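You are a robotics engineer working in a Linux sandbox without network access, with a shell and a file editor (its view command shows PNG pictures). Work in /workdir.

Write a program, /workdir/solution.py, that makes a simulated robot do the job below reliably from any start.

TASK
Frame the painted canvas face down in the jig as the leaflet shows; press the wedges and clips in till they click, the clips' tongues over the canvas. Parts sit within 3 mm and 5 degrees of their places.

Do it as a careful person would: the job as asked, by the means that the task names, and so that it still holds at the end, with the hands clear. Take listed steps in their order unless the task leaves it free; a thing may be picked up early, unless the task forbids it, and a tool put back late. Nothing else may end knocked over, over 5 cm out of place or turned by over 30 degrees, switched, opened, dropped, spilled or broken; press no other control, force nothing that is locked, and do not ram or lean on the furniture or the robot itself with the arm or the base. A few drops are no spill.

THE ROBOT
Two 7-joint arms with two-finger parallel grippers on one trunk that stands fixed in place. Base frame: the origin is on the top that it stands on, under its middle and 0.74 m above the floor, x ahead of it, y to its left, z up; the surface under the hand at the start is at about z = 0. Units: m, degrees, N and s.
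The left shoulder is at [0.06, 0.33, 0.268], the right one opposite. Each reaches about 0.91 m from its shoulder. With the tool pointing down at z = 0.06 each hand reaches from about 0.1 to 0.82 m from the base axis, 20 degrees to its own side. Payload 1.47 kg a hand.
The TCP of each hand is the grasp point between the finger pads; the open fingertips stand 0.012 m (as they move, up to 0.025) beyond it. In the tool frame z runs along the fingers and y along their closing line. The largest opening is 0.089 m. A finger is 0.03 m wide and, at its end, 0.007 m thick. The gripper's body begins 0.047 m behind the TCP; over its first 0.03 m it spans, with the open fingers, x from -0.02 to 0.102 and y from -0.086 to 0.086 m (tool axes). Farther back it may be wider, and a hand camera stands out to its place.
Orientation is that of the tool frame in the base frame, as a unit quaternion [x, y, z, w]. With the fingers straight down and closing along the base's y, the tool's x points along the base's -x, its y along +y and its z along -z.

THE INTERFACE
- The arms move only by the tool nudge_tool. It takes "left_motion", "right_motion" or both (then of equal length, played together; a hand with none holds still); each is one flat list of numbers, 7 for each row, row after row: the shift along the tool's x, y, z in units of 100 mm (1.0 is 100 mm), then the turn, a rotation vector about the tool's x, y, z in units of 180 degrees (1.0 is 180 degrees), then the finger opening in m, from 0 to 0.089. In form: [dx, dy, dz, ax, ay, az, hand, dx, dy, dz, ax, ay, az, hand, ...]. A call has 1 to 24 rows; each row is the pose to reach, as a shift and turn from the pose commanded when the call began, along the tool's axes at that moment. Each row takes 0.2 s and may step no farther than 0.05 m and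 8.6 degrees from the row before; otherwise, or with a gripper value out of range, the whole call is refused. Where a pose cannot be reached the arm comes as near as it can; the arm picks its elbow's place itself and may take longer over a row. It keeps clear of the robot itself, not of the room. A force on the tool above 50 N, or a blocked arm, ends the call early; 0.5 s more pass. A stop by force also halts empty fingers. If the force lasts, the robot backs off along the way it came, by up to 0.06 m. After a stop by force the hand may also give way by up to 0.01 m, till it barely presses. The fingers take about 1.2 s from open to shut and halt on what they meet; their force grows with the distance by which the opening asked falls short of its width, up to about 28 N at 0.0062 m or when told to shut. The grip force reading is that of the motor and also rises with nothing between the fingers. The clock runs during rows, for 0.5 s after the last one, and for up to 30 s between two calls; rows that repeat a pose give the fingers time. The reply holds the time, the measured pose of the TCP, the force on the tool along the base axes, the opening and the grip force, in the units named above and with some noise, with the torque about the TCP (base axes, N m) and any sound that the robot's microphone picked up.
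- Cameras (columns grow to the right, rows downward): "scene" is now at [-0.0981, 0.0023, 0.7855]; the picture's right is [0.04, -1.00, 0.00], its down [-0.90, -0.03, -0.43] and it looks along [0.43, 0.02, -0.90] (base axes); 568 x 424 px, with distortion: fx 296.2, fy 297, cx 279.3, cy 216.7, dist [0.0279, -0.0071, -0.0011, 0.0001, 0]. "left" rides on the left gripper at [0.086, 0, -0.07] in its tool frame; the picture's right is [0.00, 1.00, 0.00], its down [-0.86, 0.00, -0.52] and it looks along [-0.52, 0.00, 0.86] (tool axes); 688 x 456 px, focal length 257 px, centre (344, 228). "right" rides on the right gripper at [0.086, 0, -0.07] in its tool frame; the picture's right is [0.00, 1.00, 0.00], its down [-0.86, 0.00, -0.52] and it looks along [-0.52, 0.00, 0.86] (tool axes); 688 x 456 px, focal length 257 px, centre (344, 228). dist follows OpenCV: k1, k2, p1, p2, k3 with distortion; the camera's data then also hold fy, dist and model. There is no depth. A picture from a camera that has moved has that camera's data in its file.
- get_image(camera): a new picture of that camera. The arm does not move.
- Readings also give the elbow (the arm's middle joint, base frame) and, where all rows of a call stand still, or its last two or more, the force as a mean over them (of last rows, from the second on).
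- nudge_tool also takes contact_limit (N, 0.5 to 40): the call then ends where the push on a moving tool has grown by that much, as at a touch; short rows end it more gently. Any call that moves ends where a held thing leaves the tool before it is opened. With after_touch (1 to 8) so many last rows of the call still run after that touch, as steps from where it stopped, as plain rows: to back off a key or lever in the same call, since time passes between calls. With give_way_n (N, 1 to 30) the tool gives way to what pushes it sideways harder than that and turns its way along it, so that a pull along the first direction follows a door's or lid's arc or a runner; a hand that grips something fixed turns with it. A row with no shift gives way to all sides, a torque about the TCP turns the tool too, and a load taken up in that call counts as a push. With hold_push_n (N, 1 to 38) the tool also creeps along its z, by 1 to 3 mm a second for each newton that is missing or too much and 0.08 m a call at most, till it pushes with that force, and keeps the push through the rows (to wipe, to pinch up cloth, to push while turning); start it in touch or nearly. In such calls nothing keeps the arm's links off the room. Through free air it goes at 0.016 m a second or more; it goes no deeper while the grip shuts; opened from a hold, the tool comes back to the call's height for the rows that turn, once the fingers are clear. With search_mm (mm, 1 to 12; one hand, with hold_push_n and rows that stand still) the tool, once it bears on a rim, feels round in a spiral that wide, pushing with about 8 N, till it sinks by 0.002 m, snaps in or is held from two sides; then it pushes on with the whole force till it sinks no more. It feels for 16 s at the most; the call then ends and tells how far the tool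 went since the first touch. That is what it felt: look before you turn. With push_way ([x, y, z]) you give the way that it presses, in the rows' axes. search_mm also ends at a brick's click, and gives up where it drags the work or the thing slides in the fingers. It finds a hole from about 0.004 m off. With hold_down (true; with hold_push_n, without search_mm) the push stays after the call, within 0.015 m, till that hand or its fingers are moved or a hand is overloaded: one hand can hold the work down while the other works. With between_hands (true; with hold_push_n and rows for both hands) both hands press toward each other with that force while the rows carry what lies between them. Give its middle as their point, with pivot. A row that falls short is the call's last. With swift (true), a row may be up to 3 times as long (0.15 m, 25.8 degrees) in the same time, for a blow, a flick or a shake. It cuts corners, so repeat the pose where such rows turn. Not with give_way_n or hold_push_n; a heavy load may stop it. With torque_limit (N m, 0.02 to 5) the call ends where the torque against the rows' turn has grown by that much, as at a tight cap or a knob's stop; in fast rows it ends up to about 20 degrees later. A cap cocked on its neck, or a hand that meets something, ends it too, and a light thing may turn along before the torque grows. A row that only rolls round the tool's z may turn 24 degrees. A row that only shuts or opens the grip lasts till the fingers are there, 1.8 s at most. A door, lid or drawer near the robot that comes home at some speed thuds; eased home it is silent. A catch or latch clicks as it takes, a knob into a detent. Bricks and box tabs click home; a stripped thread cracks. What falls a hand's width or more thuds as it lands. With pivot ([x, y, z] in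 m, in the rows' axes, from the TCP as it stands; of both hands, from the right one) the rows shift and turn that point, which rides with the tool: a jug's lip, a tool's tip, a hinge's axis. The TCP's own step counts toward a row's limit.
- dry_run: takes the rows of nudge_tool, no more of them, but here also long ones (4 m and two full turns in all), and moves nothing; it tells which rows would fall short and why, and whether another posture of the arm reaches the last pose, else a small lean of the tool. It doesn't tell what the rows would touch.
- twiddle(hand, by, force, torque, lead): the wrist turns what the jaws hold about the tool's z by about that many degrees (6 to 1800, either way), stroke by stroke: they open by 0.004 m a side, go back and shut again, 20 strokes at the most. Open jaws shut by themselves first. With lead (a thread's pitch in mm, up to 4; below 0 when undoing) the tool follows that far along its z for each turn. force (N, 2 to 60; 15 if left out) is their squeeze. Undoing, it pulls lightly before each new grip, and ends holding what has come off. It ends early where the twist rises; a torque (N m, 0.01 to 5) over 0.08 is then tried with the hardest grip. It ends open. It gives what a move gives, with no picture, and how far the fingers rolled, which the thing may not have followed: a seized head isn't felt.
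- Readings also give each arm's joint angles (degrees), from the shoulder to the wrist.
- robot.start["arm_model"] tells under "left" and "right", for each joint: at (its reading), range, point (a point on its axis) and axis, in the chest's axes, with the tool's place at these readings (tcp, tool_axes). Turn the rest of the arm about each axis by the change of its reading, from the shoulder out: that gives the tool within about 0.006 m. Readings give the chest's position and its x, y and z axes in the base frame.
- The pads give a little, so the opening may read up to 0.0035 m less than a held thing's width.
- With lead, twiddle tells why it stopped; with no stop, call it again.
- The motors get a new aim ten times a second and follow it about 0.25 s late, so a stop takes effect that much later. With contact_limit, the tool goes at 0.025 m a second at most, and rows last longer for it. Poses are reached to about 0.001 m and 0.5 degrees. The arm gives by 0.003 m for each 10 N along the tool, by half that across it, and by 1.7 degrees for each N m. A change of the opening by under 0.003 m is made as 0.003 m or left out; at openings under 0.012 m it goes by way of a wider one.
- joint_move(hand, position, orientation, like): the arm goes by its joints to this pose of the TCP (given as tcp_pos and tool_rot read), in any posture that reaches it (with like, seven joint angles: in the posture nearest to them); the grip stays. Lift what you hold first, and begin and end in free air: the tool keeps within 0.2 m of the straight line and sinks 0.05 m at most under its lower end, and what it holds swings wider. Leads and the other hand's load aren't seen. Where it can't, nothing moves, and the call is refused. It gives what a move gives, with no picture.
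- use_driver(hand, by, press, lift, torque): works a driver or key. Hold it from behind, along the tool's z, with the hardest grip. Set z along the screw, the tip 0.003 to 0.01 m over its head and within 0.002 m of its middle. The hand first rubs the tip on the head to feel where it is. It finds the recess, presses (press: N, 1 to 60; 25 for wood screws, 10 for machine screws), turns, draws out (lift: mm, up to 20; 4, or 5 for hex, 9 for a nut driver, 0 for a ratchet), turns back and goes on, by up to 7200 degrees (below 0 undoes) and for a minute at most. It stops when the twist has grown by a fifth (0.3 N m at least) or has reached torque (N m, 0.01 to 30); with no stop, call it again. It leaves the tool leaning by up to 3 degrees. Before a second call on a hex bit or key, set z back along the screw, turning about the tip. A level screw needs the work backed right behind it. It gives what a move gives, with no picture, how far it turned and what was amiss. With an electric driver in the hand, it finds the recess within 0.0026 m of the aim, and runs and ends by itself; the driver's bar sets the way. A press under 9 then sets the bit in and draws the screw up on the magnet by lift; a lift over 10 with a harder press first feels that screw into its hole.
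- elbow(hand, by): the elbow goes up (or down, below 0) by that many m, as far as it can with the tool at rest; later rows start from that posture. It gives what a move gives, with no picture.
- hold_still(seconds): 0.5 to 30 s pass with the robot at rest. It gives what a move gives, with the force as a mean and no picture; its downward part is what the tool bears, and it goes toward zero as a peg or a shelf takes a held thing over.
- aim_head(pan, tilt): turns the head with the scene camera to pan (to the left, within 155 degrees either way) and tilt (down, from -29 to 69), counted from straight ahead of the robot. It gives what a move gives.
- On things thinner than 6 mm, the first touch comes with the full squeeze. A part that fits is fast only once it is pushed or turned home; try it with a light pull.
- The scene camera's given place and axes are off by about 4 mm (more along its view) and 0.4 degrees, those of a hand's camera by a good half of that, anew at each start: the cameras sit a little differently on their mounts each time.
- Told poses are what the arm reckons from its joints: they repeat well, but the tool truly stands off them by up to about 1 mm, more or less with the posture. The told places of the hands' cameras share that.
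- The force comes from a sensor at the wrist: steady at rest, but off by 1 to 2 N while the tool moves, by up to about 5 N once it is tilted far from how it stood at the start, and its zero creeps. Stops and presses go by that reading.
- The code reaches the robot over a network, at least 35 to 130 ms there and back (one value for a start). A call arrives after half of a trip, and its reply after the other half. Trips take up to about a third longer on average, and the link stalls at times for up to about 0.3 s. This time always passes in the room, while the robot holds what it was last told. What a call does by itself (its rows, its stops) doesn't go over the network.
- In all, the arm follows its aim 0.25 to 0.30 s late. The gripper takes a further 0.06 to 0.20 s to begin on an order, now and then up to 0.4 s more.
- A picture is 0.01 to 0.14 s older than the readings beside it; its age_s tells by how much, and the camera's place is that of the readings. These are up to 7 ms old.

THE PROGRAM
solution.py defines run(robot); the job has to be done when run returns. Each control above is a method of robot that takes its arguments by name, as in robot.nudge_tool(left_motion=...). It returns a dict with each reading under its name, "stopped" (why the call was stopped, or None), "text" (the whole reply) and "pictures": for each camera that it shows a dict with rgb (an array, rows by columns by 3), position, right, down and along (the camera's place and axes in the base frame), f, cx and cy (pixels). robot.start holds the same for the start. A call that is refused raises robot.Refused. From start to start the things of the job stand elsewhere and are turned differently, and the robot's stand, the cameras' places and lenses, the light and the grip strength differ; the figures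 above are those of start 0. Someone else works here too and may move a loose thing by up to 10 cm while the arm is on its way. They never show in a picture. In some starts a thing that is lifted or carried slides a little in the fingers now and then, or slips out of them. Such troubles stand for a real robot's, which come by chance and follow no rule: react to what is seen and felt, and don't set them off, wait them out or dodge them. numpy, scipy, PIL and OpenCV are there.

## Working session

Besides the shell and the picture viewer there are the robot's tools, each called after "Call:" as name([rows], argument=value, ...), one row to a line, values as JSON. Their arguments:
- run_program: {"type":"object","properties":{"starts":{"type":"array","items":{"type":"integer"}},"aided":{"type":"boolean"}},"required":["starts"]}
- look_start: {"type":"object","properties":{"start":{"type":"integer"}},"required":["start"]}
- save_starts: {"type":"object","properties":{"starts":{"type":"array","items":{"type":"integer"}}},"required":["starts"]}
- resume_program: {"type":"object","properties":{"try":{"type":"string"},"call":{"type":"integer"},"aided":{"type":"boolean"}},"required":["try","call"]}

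Start 0 reads:
t: 0.0
left_tcp_pos: [0.3812, 0.4168, 0.345]
left_tool_rot: [0.001, 1.0, 0.0, 0.0]
left_ft_force: [0.0, 0.0, 0.0]
left_ft_torque: [0.0, 0.0, 0.0]
left_grip_width: 0.0887
left_gripper_force: 0.1
left_joint angles: [-45.2, -31.1, 22.1, 123.9, 11.2, 85.4, 152.9]
left_elbow: [-0.0029, 0.2379, 0.544]
right_tcp_pos: [0.4623, -0.0046, 0.2952]
right_tool_rot: [0.0, 1.0, -0.001, 0.0]
right_ft_force: [0.0, 0.0, 0.0]
right_ft_torque: [0.0, 0.0, 0.0]
right_grip_width: 0.0887
right_gripper_force: 0.0
right_joint angles: [26.1, 7.8, 14.0, 96.7, -2.0, 75.8, -139.7]
right_elbow: [0.135, -0.279, 0.5511]
chest position: [-0.0, 0.0, 0.2679]
chest axes: [[1.0, 0.0, 0.0], [0.0, 1.0, 0.0], [0.0, 0.0, 1.0]]
head pan, tilt: [2.1, 64.4]
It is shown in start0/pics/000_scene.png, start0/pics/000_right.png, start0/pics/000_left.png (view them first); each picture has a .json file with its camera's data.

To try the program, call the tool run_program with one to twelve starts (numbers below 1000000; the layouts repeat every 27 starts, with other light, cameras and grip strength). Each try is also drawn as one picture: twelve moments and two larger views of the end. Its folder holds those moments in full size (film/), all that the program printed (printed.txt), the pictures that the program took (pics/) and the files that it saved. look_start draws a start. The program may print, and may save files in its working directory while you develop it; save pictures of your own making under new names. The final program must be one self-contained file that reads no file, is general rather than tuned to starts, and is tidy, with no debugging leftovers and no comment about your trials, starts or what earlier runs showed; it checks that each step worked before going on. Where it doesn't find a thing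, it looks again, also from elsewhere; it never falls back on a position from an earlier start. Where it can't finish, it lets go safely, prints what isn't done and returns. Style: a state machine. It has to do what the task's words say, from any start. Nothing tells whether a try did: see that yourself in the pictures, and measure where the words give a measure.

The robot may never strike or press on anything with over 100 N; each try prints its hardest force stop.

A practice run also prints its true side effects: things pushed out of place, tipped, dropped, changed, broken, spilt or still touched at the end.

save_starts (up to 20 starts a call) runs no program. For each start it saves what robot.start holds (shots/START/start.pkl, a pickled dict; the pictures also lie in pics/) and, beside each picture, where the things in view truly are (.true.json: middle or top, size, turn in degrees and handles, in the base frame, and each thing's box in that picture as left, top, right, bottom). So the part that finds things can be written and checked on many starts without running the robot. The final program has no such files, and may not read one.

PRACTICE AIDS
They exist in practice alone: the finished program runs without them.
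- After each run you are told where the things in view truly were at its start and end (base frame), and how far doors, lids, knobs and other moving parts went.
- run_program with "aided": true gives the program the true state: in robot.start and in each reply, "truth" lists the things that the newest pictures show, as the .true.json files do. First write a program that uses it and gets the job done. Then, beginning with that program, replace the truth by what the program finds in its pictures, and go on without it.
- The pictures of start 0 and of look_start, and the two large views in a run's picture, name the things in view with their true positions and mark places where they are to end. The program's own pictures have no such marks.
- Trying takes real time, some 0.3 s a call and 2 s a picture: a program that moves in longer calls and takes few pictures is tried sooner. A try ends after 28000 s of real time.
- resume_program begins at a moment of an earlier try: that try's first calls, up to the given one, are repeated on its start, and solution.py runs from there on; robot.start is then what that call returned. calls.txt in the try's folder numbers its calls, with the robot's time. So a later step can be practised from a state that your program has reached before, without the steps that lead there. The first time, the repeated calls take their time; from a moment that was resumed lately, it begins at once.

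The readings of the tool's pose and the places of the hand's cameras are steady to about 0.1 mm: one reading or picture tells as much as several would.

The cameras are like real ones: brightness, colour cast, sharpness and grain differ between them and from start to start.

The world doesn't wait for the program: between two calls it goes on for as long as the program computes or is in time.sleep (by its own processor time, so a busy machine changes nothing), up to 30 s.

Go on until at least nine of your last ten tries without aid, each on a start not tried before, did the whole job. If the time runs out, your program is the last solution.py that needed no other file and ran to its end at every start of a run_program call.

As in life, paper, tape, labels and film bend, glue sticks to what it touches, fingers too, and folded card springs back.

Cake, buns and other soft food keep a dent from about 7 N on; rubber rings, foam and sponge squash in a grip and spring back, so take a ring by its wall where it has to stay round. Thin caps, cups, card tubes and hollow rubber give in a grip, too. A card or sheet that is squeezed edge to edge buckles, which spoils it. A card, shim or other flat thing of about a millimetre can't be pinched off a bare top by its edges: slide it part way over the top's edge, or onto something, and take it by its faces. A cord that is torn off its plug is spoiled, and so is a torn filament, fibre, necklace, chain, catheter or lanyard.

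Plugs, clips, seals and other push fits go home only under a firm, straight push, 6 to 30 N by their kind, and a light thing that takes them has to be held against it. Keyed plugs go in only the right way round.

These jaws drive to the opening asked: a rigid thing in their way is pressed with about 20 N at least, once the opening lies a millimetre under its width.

```bash
cd /workdir && ls -laR . | head -50 && cat start0/pics/*.json | head -150; nproc; free -g; python3 --version; pip list 2>/dev/null | head -50
```

```text
.:
total 16
drwxr-xr-x  4 agent agent 4096 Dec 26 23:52 .
drwxr-xr-x 22 root  root  4096 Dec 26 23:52 ..
drwxr-xr-x  2 agent agent 4096 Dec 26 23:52 pics
drwxr-xr-x  3 agent agent 4096 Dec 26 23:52 start0

./pics:
total 8
drwxr-xr-x 2 agent agent 4096 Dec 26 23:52 .
drwxr-xr-x 4 agent agent 4096 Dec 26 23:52 ..

./start0:
total 12
drwxr-xr-x 3 agent agent 4096 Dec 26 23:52 .
drwxr-xr-x 4 agent agent 4096 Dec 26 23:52 ..
drwxr-xr-x 2 agent agent 4096 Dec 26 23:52 pics

./start0/pics:
total 1228
drwxr-xr-x 2 agent agent   4096 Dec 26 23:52 .
drwxr-xr-x 3 agent agent   4096 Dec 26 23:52 ..
-rw-r--r-- 1 agent agent    196 Jan  1  1970 000_left.json
-rw-r--r-- 1 agent agent 473213 Jan  1  1970 000_left.png
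-rw-r--r-- 1 agent agent    194 Jan  1  1970 000_right.json
-rw-r--r-- 1 agent agent 422868 Jan  1  1970 000_right.png
-rw-r--r-- 1 agent agent    277 Jan  1  1970 000_scene.json
-rw-r--r-- 1 agent agent 332375 Jan  1  1970 000_scene.png
{"position": [0.2954, 0.4169, 0.4175], "right": [0.0012, 1.0, 0.0005], "down": [0.8561, -0.0012, 0.5168], "along": [0.5168, -0.0002, -0.8561], "f": 257.1, "cx": 344.0, "cy": 228.0, "age_s": 0.033}{"position": [0.3773, -0.0039, 0.3656], "right": [-0.0016, 1.0, -0.0015], "down": [0.856, 0.0021, 0.517], "along": [0.517, -0.0004, -0.856], "f": 257.1, "cx": 344.0, "cy": 228.0, "age_s": 0.025}{"position": [-0.0981, 0.0023, 0.7855], "right": [0.0374, -0.9993, 0.0], "down": [-0.9013, -0.0338, -0.432], "along": [0.4317, 0.0162, -0.9019], "f": 296.2, "cx": 279.3, "cy": 216.7, "fy": 297.0, "dist": [0.0279, -0.0071, -0.0011, 0.0001, 0], "model": "radial", "age_s": 0.039}2
               total        used        free      shared  buff/cache   available
Mem:               3           0           3           0           0           3
Swap:              0           0           0
Python 3.13.15
```

View /workdir/start0/pics/000_scene.png

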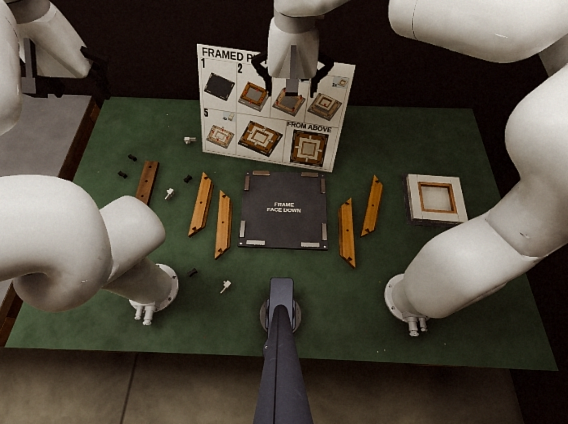

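View /workdir/start0/pics/000_right.png

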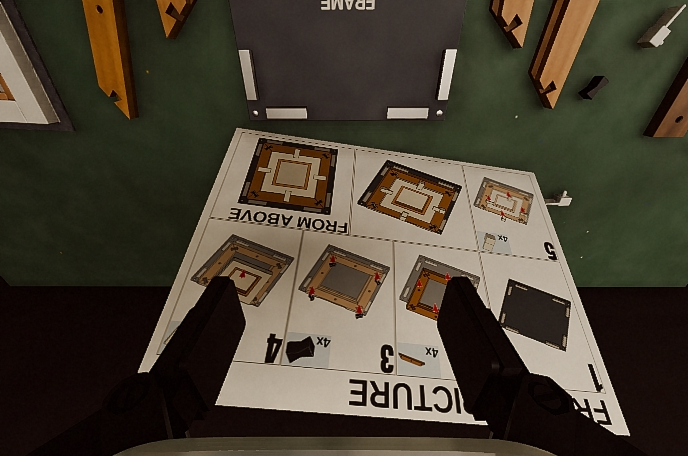

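View /workdir/start0/pics/000_left.png

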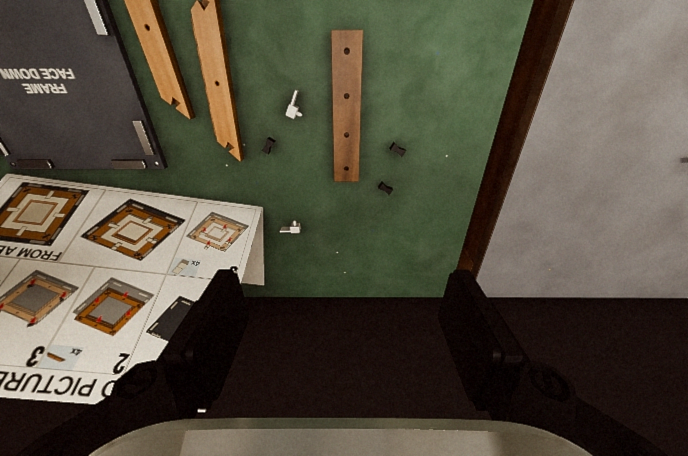

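Call:
look_start(start=0)

```text
t: 0.0
left_tcp_pos: [0.3812, 0.4168, 0.345]
left_tool_rot: [0.001, 1.0, 0.0, 0.0]
left_ft_force: [0.0, 0.0, 0.0]
left_ft_torque: [0.0, 0.0, 0.0]
left_grip_width: 0.0887
left_gripper_force: 0.1
left_joint angles: [-45.2, -31.1, 22.1, 123.9, 11.2, 85.4, 152.9]
left_elbow: [-0.0029, 0.2379, 0.544]
right_tcp_pos: [0.4623, -0.0046, 0.2952]
right_tool_rot: [0.0, 1.0, -0.001, 0.0]
right_ft_force: [0.0, 0.0, 0.0]
right_ft_torque: [0.0, 0.0, 0.0]
right_grip_width: 0.0887
right_gripper_force: 0.0
right_joint angles: [26.1, 7.8, 14.0, 96.7, -2.0, 75.8, -139.7]
right_elbow: [0.135, -0.279, 0.5511]
chest position: [-0.0, 0.0, 0.2679]
chest axes: [[1.0, 0.0, 0.0], [0.0, 1.0, 0.0], [0.0, 0.0, 1.0]]
head pan, tilt: [2.1, 64.4]
pictures: runs/001_start0/pics/000_scene.png, runs/001_start0/pics/000_right.png, runs/001_start0/pics/000_left.png
```

Call:
save_starts(starts=[0,1,2,3,4,5,6,7,8,9,10,11,12,13])

```text
shots/0: start.pkl, 
shots/1: start.pkl, pics/000_scene.true.json, pics/000_right.true.json, pics/000_left.true.json
shots/2: start.pkl, 
shots/3: start.pkl, 
shots/4: start.pkl, pics/000_scene.true.json, pics/000_right.true.json, pics/000_left.true.json
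shots/5: start.pkl, pics/000_scene.true.json, pics/000_right.true.json, pics/000_left.true.json
shots/6: start.pkl, 
shots/7: start.pkl, 
shots/8: start.pkl, 
shots/9: start.pkl, pics/000_scene.true.json, pics/000_right.true.json, pics/000_left.true.json
shots/10: start.pkl, 
shots/11: start.pkl, pics/000_scene.true.json, pics/000_right.true.json, pics/000_left.true.json
shots/12: start.pkl, 
shots/13: start.pkl, pics/000_scene.true.json, pics/000_right.true.json, pics/000_left.true.json
```

```bash
cd /workdir && find shots runs | head -100; cat shots/1/pics/000_scene.true.json; echo; cat shots/1/pics/000_right.true.json; echo; cat shots/1/pics/000_left.true.json
```

```text
shots
shots/3
shots/3/start.pkl
shots/3/pics
shots/3/pics/000_scene.png
shots/3/pics/000_left.json
shots/3/pics/000_left.png
shots/3/pics/000_scene.json
shots/3/pics/000_right.png
shots/3/pics/000_right.json
shots/8
shots/8/start.pkl
shots/8/pics
shots/8/pics/000_scene.png
shots/8/pics/000_left.json
shots/8/pics/000_left.png
shots/8/pics/000_scene.json
shots/8/pics/000_right.png
shots/8/pics/000_right.json
shots/5
shots/5/start.pkl
shots/5/pics
shots/5/pics/000_scene.png
shots/5/pics/000_left.json
shots/5/pics/000_left.png
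shots/5/pics/000_scene.json
shots/5/pics/000_scene.true.json
shots/5/pics/000_right.true.json
shots/5/pics/000_right.png
shots/5/pics/000_left.true.json
shots/5/pics/000_right.json
shots/9
shots/9/start.pkl
shots/9/pics
shots/9/pics/000_scene.png
shots/9/pics/000_left.json
shots/9/pics/000_left.png
shots/9/pics/000_scene.json
shots/9/pics/000_scene.true.json
shots/9/pics/000_right.true.json
shots/9/pics/000_right.png
shots/9/pics/000_left.true.json
shots/9/pics/000_right.json
shots/2
shots/2/start.pkl
shots/2/pics
shots/2/pics/000_scene.png
shots/2/pics/000_left.json
shots/2/pics/000_left.png
shots/2/pics/000_scene.json
shots/2/pics/000_right.png
shots/2/pics/000_right.json
shots/11
shots/11/start.pkl
shots/11/pics
shots/11/pics/000_scene.png
shots/11/pics/000_left.json
shots/11/pics/000_left.png
shots/11/pics/000_scene.json
shots/11/pics/000_scene.true.json
shots/11/pics/000_right.true.json
shots/11/pics/000_right.png
shots/11/pics/000_left.true.json
shots/11/pics/000_right.json
shots/13
shots/13/start.pkl
shots/13/pics
shots/13/pics/000_scene.png
shots/13/pics/000_left.json
shots/13/pics/000_left.png
shots/13/pics/000_scene.json
shots/13/pics/000_scene.true.json
shots/13/pics/000_right.true.json
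shots/13/pics/000_right.png
shots/13/pics/000_left.true.json
shots/13/pics/000_right.json
shots/6
shots/6/start.pkl
shots/6/pics
shots/6/pics/000_scene.png
shots/6/pics/000_left.json
shots/6/pics/000_left.png
shots/6/pics/000_scene.json
shots/6/pics/000_right.png
shots/6/pics/000_right.json
shots/7
shots/7/start.pkl
shots/7/pics
shots/7/pics/000_scene.png
shots/7/pics/000_left.json
shots/7/pics/000_left.png
shots/7/pics/000_scene.json
shots/7/pics/000_right.png
shots/7/pics/000_right.json
shots/0
shots/0/start.pkl
shots/0/pics
shots/0/pics/000_scene.png
shots/0/pics/000_left.json
shots/0/pics/000_left.png
{"time_s": 0.0, "things": [{"name": "frame molding", "centre": [0.212, 0.088, 0.009], "size": [0.214, 0.037, 0.017], "yaw": 0.0, "tilt": 0, "foot_top_z": [0.0, 0.017], "box": [232, 211, 248, 270]}, {"name": "frame molding", "centre": [0.409, 0.188, 0.009], "size": [0.214, 0.037, 0.017], "yaw": 179.0, "tilt": 0, "foot_top_z": [0.0, 0.017], "box": [202, 171, 215, 222]}, {"name": "frame molding", "centre": [0.276, -0.286, 0.009], "size": [0.214, 0.037, 0.017], "yaw": 3.0, "tilt": 0, "foot_top_z": [0.0, 0.017], "box": [329, 182, 356, 235]}, {"name": "frame molding", "centre": [0.346, -0.353, 0.009], "size": [0.214, 0.037, 0.017], "yaw": 0.0, "tilt": 0, "foot_top_z": [0.0, 0.017], "box": [342, 165, 367, 214]}, {"name": "painted canvas", "centre": [0.24, -0.494, 0.013], "size": [0.152, 0.152, 0.017], "yaw": -83.0, "tilt": 180, "foot_top_z": [0.004, 0.021], "box": [370, 185, 426, 226]}, {"name": "corner wedge", "centre": [0.192, 0.263, 0.008], "size": [0.024, 0.024, 0.015], "yaw": 98.0, "tilt": 0, "foot_top_z": [0.0, 0.015], "box": [184, 250, 191, 258]}, {"name": "canvas clip", "centre": [0.336, 0.426, 0.008], "size": [0.016, 0.036, 0.02], "yaw": 147.0, "tilt": 90, "foot_top_z":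 [0.0, 0.016], "box": [134, 217, 147, 226]}, {"name": "corner wedge", "centre": [0.378, 0.133, 0.008], "size": [0.024, 0.024, 0.015], "yaw": -77.0, "tilt": 0, "foot_top_z": [0.0, 0.015], "box": [220, 196, 227, 204]}, {"name": "canvas clip", "centre": [0.347, 0.252, 0.008], "size": [0.016, 0.036, 0.02], "yaw": 7.0, "tilt": 90, "foot_top_z": [0.0, 0.016], "box": [188, 208, 197, 217]}, {"name": "corner wedge", "centre": [0.385, 0.06, 0.008], "size": [0.024, 0.024, 0.015], "yaw": -54.0, "tilt": 0, "foot_top_z": [0.0, 0.015], "box": [241, 192, 245, 200]}, {"name": "canvas clip", "centre": [0.562, 0.207, 0.008], "size": [0.016, 0.036, 0.02], "yaw": 125.0, "tilt": 90, "foot_top_z": [0.0, 0.016], "box": [197, 160, 207, 165]}, {"name": "corner wedge", "centre": [0.514, 0.249, 0.008], "size": [0.024, 0.024, 0.015], "yaw": 14.0, "tilt": 0, "foot_top_z": [0.0, 0.015], "box": [188, 172, 195, 178]}, {"name": "canvas clip", "centre": [0.268, 0.259, 0.008], "size": [0.016, 0.036, 0.02], "yaw": 9.0, "tilt": 90, "foot_top_z": [0.0, 0.016], "box": [186, 227, 195, 238]}, {"name": "clip block", "centre": [0.35, 0.32, 0.007], "size": [0.04, 0.2, 0.014], "yaw": -90.0, "tilt": 0, "foot_top_z": [0.0, 0.014], "box": [164, 190, 179, 242]}, {"name": "framing leaflet", "centre": [0.618, -0.095, 0.133], "size": [0.42, 0.193, 0.265], "yaw": -90.0, "tilt": 0, "foot_top_z": [0.0, 0.265], "box": [207, 75, 332, 170]}]}
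{"time_s": 0.0, "things": [{"name": "frame molding", "centre": [0.212, 0.088, 0.009], "size": [0.214, 0.037, 0.017], "yaw": 0.0, "tilt": 0, "foot_top_z": [0.0, 0.017], "box": [483, 0, 546, 100]}, {"name": "frame molding", "centre": [0.409, 0.188, 0.009], "size": [0.214, 0.037, 0.017], "yaw": 179.0, "tilt": 0, "foot_top_z": [0.0, 0.017], "box": [517, 85, 610, 235]}, {"name": "frame molding", "centre": [0.276, -0.286, 0.009], "size": [0.214, 0.037, 0.017], "yaw": 3.0, "tilt": 0, "foot_top_z": [0.0, 0.017], "box": [151, 0, 227, 154]}, {"name": "frame molding", "centre": [0.346, -0.353, 0.009], "size": [0.214, 0.037, 0.017], "yaw": 0.0, "tilt": 0, "foot_top_z": [0.0, 0.017], "box": [95, 17, 190, 201]}, {"name": "painted canvas", "centre": [0.24, -0.494, 0.013], "size": [0.152, 0.152, 0.017], "yaw": -83.0, "tilt": 180, "foot_top_z": [0.004, 0.021], "box": [0, 0, 100, 103]}, {"name": "corner wedge", "centre": [0.192, 0.263, 0.008], "size": [0.024, 0.024, 0.015], "yaw": 98.0, "tilt": 0, "foot_top_z": [0.0, 0.015]}, {"name": "canvas clip", "centre": [0.336, 0.426, 0.008], "size": [0.016, 0.036, 0.02], "yaw": 147.0, "tilt": 90, "foot_top_z": [0.0, 0.016]}, {"name": "corner wedge", "centre": [0.378, 0.133, 0.008], "size": [0.024, 0.024, 0.015], "yaw": -77.0, "tilt": 0, "foot_top_z": [0.0, 0.015], "box": [509, 137, 532, 158]}, {"name": "canvas clip", "centre": [0.347, 0.252, 0.008], "size": [0.016, 0.036, 0.02], "yaw": 7.0, "tilt": 90, "foot_top_z": [0.0, 0.016], "box": [597, 108, 638, 137]}, {"name": "corner wedge", "centre": [0.385, 0.06, 0.008], "size": [0.024, 0.024, 0.015], "yaw": -54.0, "tilt": 0, "foot_top_z": [0.0, 0.015], "box": [457, 144, 475, 163]}, {"name": "canvas clip", "centre": [0.562, 0.207, 0.008], "size": [0.016, 0.036, 0.02], "yaw": 125.0, "tilt": 90, "foot_top_z":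 [0.0, 0.016], "box": [511, 251, 537, 264]}, {"name": "corner wedge", "centre": [0.514, 0.249, 0.008], "size": [0.024, 0.024, 0.015], "yaw": 14.0, "tilt": 0, "foot_top_z": [0.0, 0.015], "box": [551, 224, 571, 239]}, {"name": "canvas clip", "centre": [0.268, 0.259, 0.008], "size": [0.016, 0.036, 0.02], "yaw": 9.0, "tilt": 90, "foot_top_z": [0.0, 0.016], "box": [637, 30, 687, 67]}, {"name": "clip block", "centre": [0.35, 0.32, 0.007], "size": [0.04, 0.2, 0.014], "yaw": -90.0, "tilt": 0, "foot_top_z": [0.0, 0.014], "box": [608, 57, 688, 197]}, {"name": "framing leaflet", "centre": [0.618, -0.095, 0.133], "size": [0.42, 0.193, 0.265], "yaw": -90.0, "tilt": 0, "foot_top_z": [0.0, 0.265], "box": [203, 234, 502, 421]}]}
{"time_s": 0.0, "things": [{"name": "frame molding", "centre": [0.212, 0.088, 0.009], "size": [0.214, 0.037, 0.017], "yaw": 0.0, "tilt": 0, "foot_top_z": [0.0, 0.017], "box": [157, 0, 195, 37]}, {"name": "frame molding", "centre": [0.409, 0.188, 0.009], "size": [0.214, 0.037, 0.017], "yaw": 179.0, "tilt": 0, "foot_top_z": [0.0, 0.017], "box": [264, 16, 306, 199]}, {"name": "frame molding", "centre": [0.276, -0.286, 0.009], "size": [0.214, 0.037, 0.017], "yaw": 3.0, "tilt": 0, "foot_top_z": [0.0, 0.017]}, {"name": "frame molding", "centre": [0.346, -0.353, 0.009], "size": [0.214, 0.037, 0.017], "yaw": 0.0, "tilt": 0, "foot_top_z": [0.0, 0.017]}, {"name": "painted canvas", "centre": [0.24, -0.494, 0.013], "size": [0.152, 0.152, 0.017], "yaw": -83.0, "tilt": 180, "foot_top_z": [0.004, 0.021]}, {"name": "corner wedge", "centre": [0.192, 0.263, 0.008], "size": [0.024, 0.024, 0.015], "yaw": 98.0, "tilt": 0, "foot_top_z": [0.0, 0.015]}, {"name": "canvas clip", "centre": [0.336, 0.426, 0.008], "size": [0.016, 0.036, 0.02], "yaw": 147.0, "tilt": 90, "foot_top_z": [0.0, 0.016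], "box": [465, 41, 504, 65]}, {"name": "corner wedge", "centre": [0.378, 0.133, 0.008], "size": [0.024, 0.024, 0.015], "yaw": -77.0, "tilt": 0, "foot_top_z": [0.0, 0.015], "box": [230, 83, 248, 107]}, {"name": "canvas clip", "centre": [0.347, 0.252, 0.008], "size": [0.016, 0.036, 0.02], "yaw": 7.0, "tilt": 90, "foot_top_z": [0.0, 0.016], "box": [318, 47, 341, 81]}, {"name": "corner wedge", "centre": [0.385, 0.06, 0.008], "size": [0.024, 0.024, 0.015], "yaw": -54.0, "tilt": 0, "foot_top_z": [0.0, 0.015], "box": [174, 91, 192, 113]}, {"name": "canvas clip", "centre": [0.562, 0.207, 0.008], "size": [0.016, 0.036, 0.02], "yaw": 125.0, "tilt": 90, "foot_top_z": [0.0, 0.016], "box": [297, 218, 321, 233]}, {"name": "corner wedge", "centre": [0.514, 0.249, 0.008], "size": [0.024, 0.024, 0.015], "yaw": 14.0, "tilt": 0, "foot_top_z": [0.0, 0.015], "box": [327, 188, 343, 204]}, {"name": "canvas clip", "centre": [0.268, 0.259, 0.008], "size": [0.016, 0.036, 0.02], "yaw": 9.0, "tilt": 90, "foot_top_z": [0.0, 0.016]}, {"name": "clip block", "centre": [0.35, 0.32, 0.007], "size": [0.04, 0.2, 0.014], "yaw": -90.0, "tilt": 0, "foot_top_z": [0.0, 0.014], "box": [370, 0, 417, 154]}, {"name": "framing leaflet", "centre": [0.618, -0.095, 0.133], "size": [0.42, 0.193, 0.265], "yaw": -90.0, "tilt": 0, "foot_top_z": [0.0, 0.265], "box": [0, 199, 268, 452]}]}
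```

View /workdir/runs/001_start0/pics/000_scene.png

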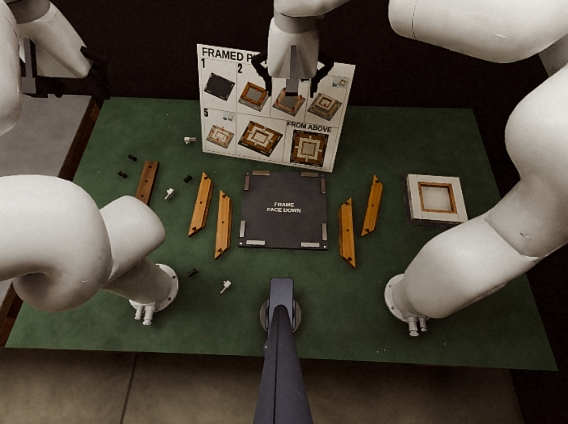

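```bash
cd /workdir && python3 -c "
import cv2, numpy as np, pickle
print(cv2.__version__)
import scipy; print(scipy.__version__, np.__version__)
ims=[cv2.imread(f'shots/{i}/pics/000_scene.png') for i in range(1,13)]
print([i.shape for i in ims])
H=max(i.shape[0] for i in ims);W=max(i.shape[1] for i in ims)
ims=[cv2.copyMakeBorder(i,0,H-i.shape[0],0,W-i.shape[1],0) for i in ims]
cv2.imwrite('pics/m1.png',np.vstack([np.hstack(ims[0:3]),np.hstack(ims[3:6])]))
cv2.imwrite('pics/m2.png',np.vstack([np.hstack(ims[6:9]),np.hstack(ims[9:12])]))
s=pickle.load(open('shots/1/start.pkl','rb'))
for k,v in s.items():
    if k!='pictures': print(k,v)
for k,v in s['pictures'].items(): print(k,{a:b for a,b in v.items() if a!='rgb'})
"; ls -la runs/001_start0 runs/001_start0/pics; which gcc g++ cc; python3 -c "import numba" ; python3 -c "import matplotlib"; python3 -c "import torch"; python3 -c "import sklearn"; python3 -c "import mujoco"
```

```text
4.12.0
1.16.1 2.3.5
[(424, 568, 3), (424, 568, 3), (424, 568, 3), (424, 568, 3), (424, 568, 3), (424, 568, 3), (424, 568, 3), (424, 568, 3), (424, 568, 3), (424, 568, 3), (424, 568, 3), (424, 568, 3)]
stopped None
text t: 0.0
left_tcp_pos: [0.439, 0.2605, 0.2986]
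left_tool_rot: [0.001, 1.0, 0.0, 0.002]
left_ft_force: [0.0, 0.0, 0.0]
left_ft_torque: [0.0, 0.0, 0.0]
left_grip_width: 0.0888
left_gripper_force: 0.1
left_joint angles: [71.4, -30.8, -48.7, 122.8, -23.1, 79.4, -148.7]
left_elbow: [0.059, 0.456, 0.5371]
right_tcp_pos: [0.3765, -0.1086, 0.2933]
right_tool_rot: [0.001, 1.0, 0.001, -0.001]
right_ft_force: [0.0, 0.0, 0.0]
right_ft_torque: [0.0, 0.0, 0.0]
right_grip_width: 0.0888
right_gripper_force: 0.1
right_joint angles: [47.6, -18.3, -11.0, 124.4, -3.4, 73.6, -141.8]
right_elbow: [0.0379, -0.3689, 0.5621]
chest position: [-0.0, 0.0, 0.268]
chest axes: [[1.0, -0.0002, 0.0], [0.0002, 1.0, 0.0], [0.0, 0.0, 1.0]]
head pan, tilt: [-9.4, 63.8]
t 0.0
left_tcp_pos [0.439, 0.2605, 0.2986]
left_tool_rot [0.001, 1.0, 0.0, 0.002]
left_ft_force [0.0, 0.0, 0.0]
left_ft_torque [0.0, 0.0, 0.0]
left_grip_width 0.0888
left_gripper_force 0.1
left_joint angles [71.4, -30.8, -48.7, 122.8, -23.1, 79.4, -148.7]
left_elbow [0.059, 0.456, 0.5371]
right_tcp_pos [0.3765, -0.1086, 0.2933]
right_tool_rot [0.001, 1.0, 0.001, -0.001]
right_ft_force [0.0, 0.0, 0.0]
right_ft_torque [0.0, 0.0, 0.0]
right_grip_width 0.0888
right_gripper_force 0.1
right_joint angles [47.6, -18.3, -11.0, 124.4, -3.4, 73.6, -141.8]
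right_elbow [0.0379, -0.3689, 0.5621]
chest position [-0.0, 0.0, 0.268]
chest axes [[1.0, -0.0002, 0.0], [0.0002, 1.0, 0.0], [0.0, 0.0, 1.0]]
head pan, tilt [-9.4, 63.8]
arm_model {'left': {'at': [71.37, -30.77, -48.75, 122.8, -23.1, 79.37, -148.67], 'range': [[-175.0, 175.0], [-116.0, 118.0], [-175.0, 175.0], [-3.0, 181.0], [-175.0, 175.0], [-95.0, 178.0], [-175.0, 175.0]], 'point': [[0.06, 0.33, 0.0], [0.06, 0.33, 0.0], [0.0121, 0.472, 0.2518], [0.059, 0.4565, 0.2695], [0.3734, 0.3002, 0.2773], [0.3734, 0.3002, 0.2773], [0.4386, 0.2606, 0.1805]], 'axis': [[0.0, 0.0, -1.0], [0.9476, 0.3195, 0.0], [0.1635, -0.4848, -0.8592], [0.4185, 0.8228, -0.3846], [-0.8395, 0.512, 0.1819], [0.5209, 0.8536, 0.0013], [-0.003, 0.0003, 1.0]], 'slides': [False, False, False, False, False, False, False], 'tcp': [0.439, 0.2606, 0.0308], 'tool_axes': [[-1.0, 0.001, -0.003], [0.001, 1.0, -0.0003], [0.003, -0.0003, -1.0]]}, 'right': {'at': [47.61, -18.33, -11.02, 124.41, -3.43, 73.6, -141.84], 'range': [[-175.0, 175.0], [-116.0, 118.0], [-175.0, 175.0], [-3.0, 181.0], [-175.0, 175.0], [-95.0, 178.0], [-175.0, 175.0]], 'point': [[0.06, -0.33, 0.0], [0.06, -0.33, 0.0], [-0.0021, -0.3981, 0.2782], [0.0383, -0.3687, 0.2944], [0.3169, -0.1561, 0.2721], [0.3169, -0.1561, 0.2721], [0.3766, -0.109, 0.1751]], 'axis': [[0.0, 0.0, 1.0], [-0.7385, 0.6742, 0.0], [-0.2121, -0.2323, 0.9492], [-0.6025, 0.7958, 0.0602], [0.7546, 0.5926, -0.2817], [-0.617, 0.787, 0.0027], [-0.0011, 0.0025, -1.0]], 'slides': [False, False, False, False, False, False, False], 'tcp': [0.3764, -0.1086, 0.0253], 'tool_axes': [[-1.0, 0.001, 0.0011], [0.001, 1.0, 0.0025], [-0.0011, 0.0025, -1.0]]}}
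scene {'position': array([-0.0982, -0.0102,  0.7861]), 'right': array([-0.1636, -0.9865,  0.    ]), 'down': array([-0.8855,  0.1469, -0.4408]), 'along': array([ 0.4349, -0.0721, -0.8976]), 'f': 241.3, 'cx': 279.3, 'cy': 216.7, 'fy': 242.0, 'dist': array([ 0.0279, -0.0071, -0.0011,  0.0001,  0.    ]), 'model': 'radial', 'age_s': 0.039}
right {'position': array([ 0.2913, -0.1096,  0.3635]), 'right': array([1.0e-04, 1.0e+00, 3.7e-03]), 'down': array([ 0.8564, -0.0021,  0.5164]), 'along': array([ 0.5164,  0.0031, -0.8564]), 'f': 257.1, 'cx': 344.0, 'cy': 228.0, 'age_s': 0.048}
left {'position': array([0.3533, 0.2605, 0.3708]), 'right': array([1.e-04, 1.e+00, 8.e-04]), 'down': array([ 8.544e-01, -5.000e-04,  5.197e-01]), 'along': array([ 5.197e-01,  7.000e-04, -8.544e-01]), 'f': 257.1, 'cx': 344.0, 'cy': 228.0, 'age_s': 0.016}
runs/001_start0:
total 12
drwxr-xr-x 3 agent agent 4096 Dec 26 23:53 .
drwxr-xr-x 3 agent agent 4096 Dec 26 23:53 ..
drwxr-xr-x 2 agent agent 4096 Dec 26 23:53 pics

runs/001_start0/pics:
total 1228
drwxr-xr-x 2 agent agent   4096 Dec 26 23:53 .
drwxr-xr-x 3 agent agent   4096 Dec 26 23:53 ..
-rw-r--r-- 1 agent agent    196 Jan  1  1970 000_left.json
-rw-r--r-- 1 agent agent 473213 Jan  1  1970 000_left.png
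-rw-r--r-- 1 agent agent    194 Jan  1  1970 000_right.json
-rw-r--r-- 1 agent agent 422868 Jan  1  1970 000_right.png
-rw-r--r-- 1 agent agent    277 Jan  1  1970 000_scene.json
-rw-r--r-- 1 agent agent 332375 Jan  1  1970 000_scene.pngwhich: no gcc in (/usr/local/sbin:/usr/local/bin:/usr/sbin:/usr/bin:/sbin:/bin)
which: no g++ in (/usr/local/sbin:/usr/local/bin:/usr/sbin:/usr/bin:/sbin:/bin)
which: no cc in (/usr/local/sbin:/usr/local/bin:/usr/sbin:/usr/bin:/sbin:/bin)
Traceback (most recent call last):
  File "<string>", line 1, in <module>
    import numba
ModuleNotFoundError: No module named 'numba'
Traceback (most recent call last):
  File "<string>", line 1, in <module>
    import matplotlib
ModuleNotFoundError: No module named 'matplotlib'
Traceback (most recent call last):
  File "<string>", line 1, in <module>
    import torch
ModuleNotFoundError: No module named 'torch'
Traceback (most recent call last):
  File "<string>", line 1, in <module>
    import sklearn
ModuleNotFoundError: No module named 'sklearn'
```

View /workdir/pics/m1.png

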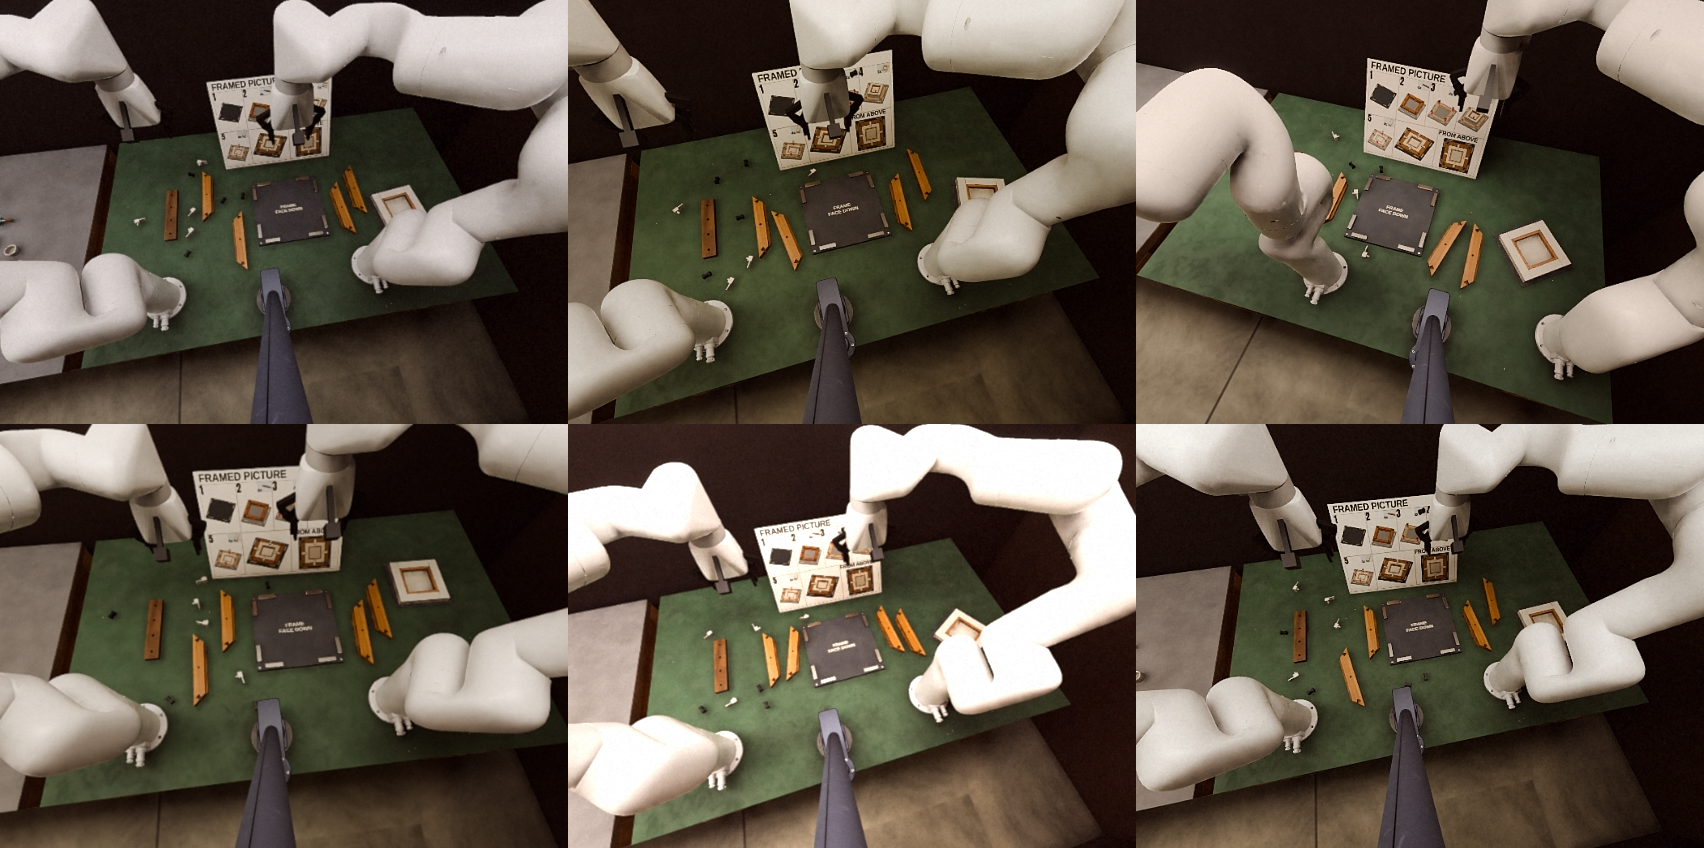

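View /workdir/pics/m2.png

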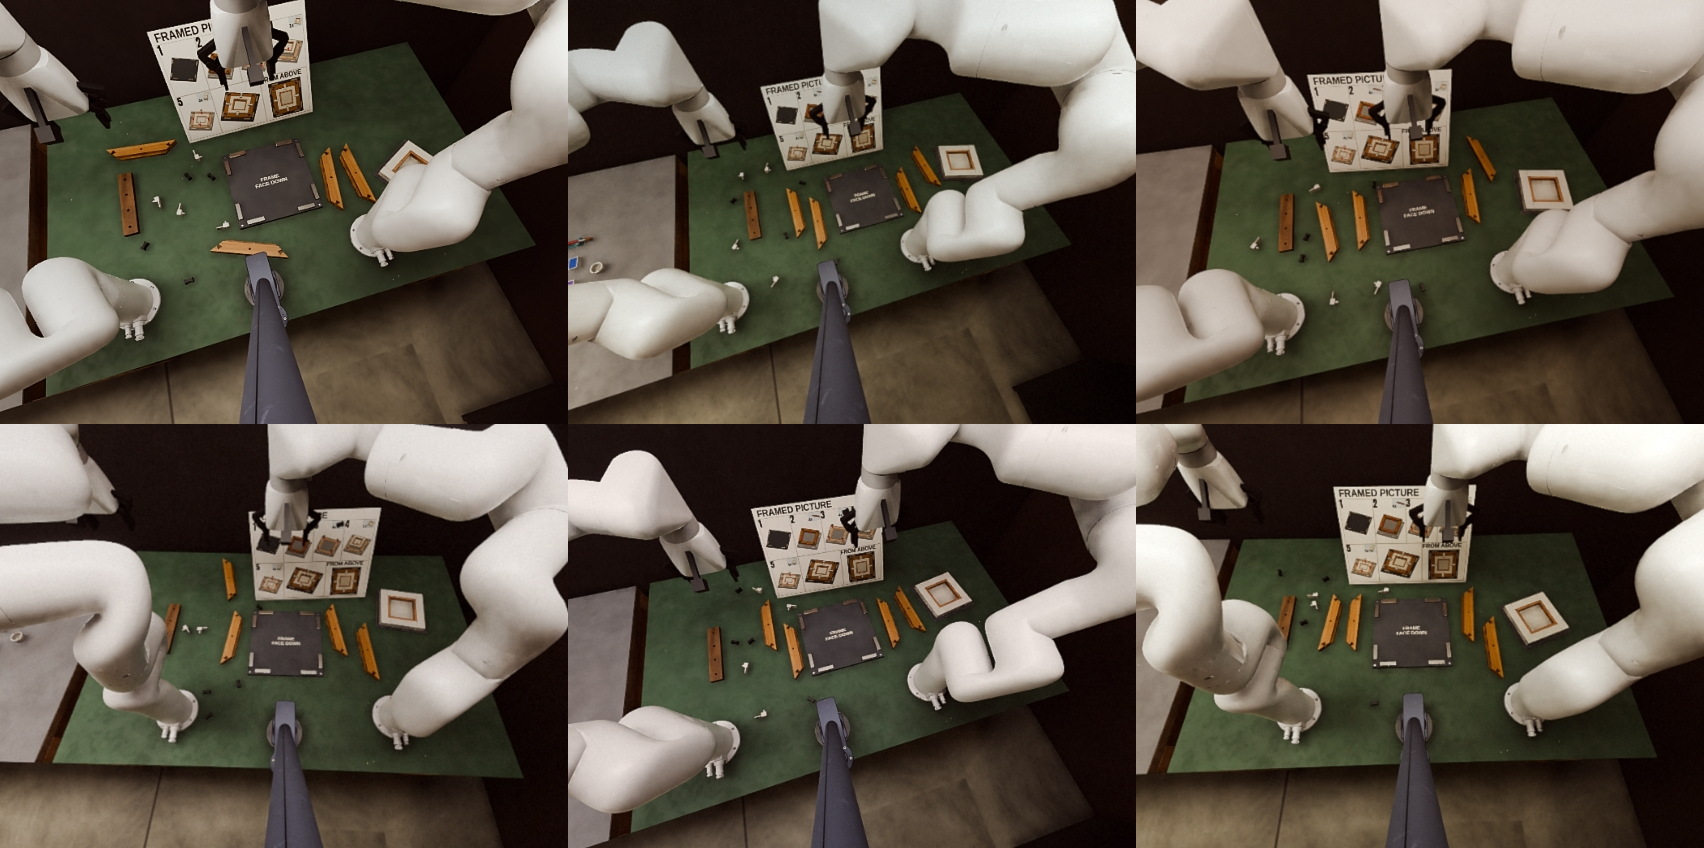

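Call:
save_starts(starts=[14,15,16,17,18,19,20,21,22,23,24,25,26])

```text
shots/14: start.pkl, 
shots/15: start.pkl, pics/000_scene.true.json, pics/000_right.true.json, pics/000_left.true.json
shots/16: start.pkl, pics/000_scene.true.json, pics/000_right.true.json, pics/000_left.true.json
shots/17: start.pkl, pics/000_scene.true.json, pics/000_right.true.json, pics/000_left.true.json
shots/18: start.pkl, pics/000_scene.true.json, pics/000_right.true.json, pics/000_left.true.json
shots/19: start.pkl, pics/000_scene.true.json, pics/000_right.true.json, pics/000_left.true.json
shots/20: start.pkl, pics/000_scene.true.json, pics/000_right.true.json, pics/000_left.true.json
shots/21: start.pkl, pics/000_scene.true.json, pics/000_right.true.json, pics/000_left.true.json
shots/22: start.pkl, pics/000_scene.true.json, pics/000_right.true.json, pics/000_left.true.json
shots/23: start.pkl, pics/000_scene.true.json, pics/000_right.true.json, pics/000_left.true.json
shots/24: start.pkl, pics/000_scene.true.json, pics/000_right.true.json, pics/000_left.true.json
shots/25: start.pkl, pics/000_scene.true.json, pics/000_right.true.json, pics/000_left.true.json
shots/26: start.pkl, 
```

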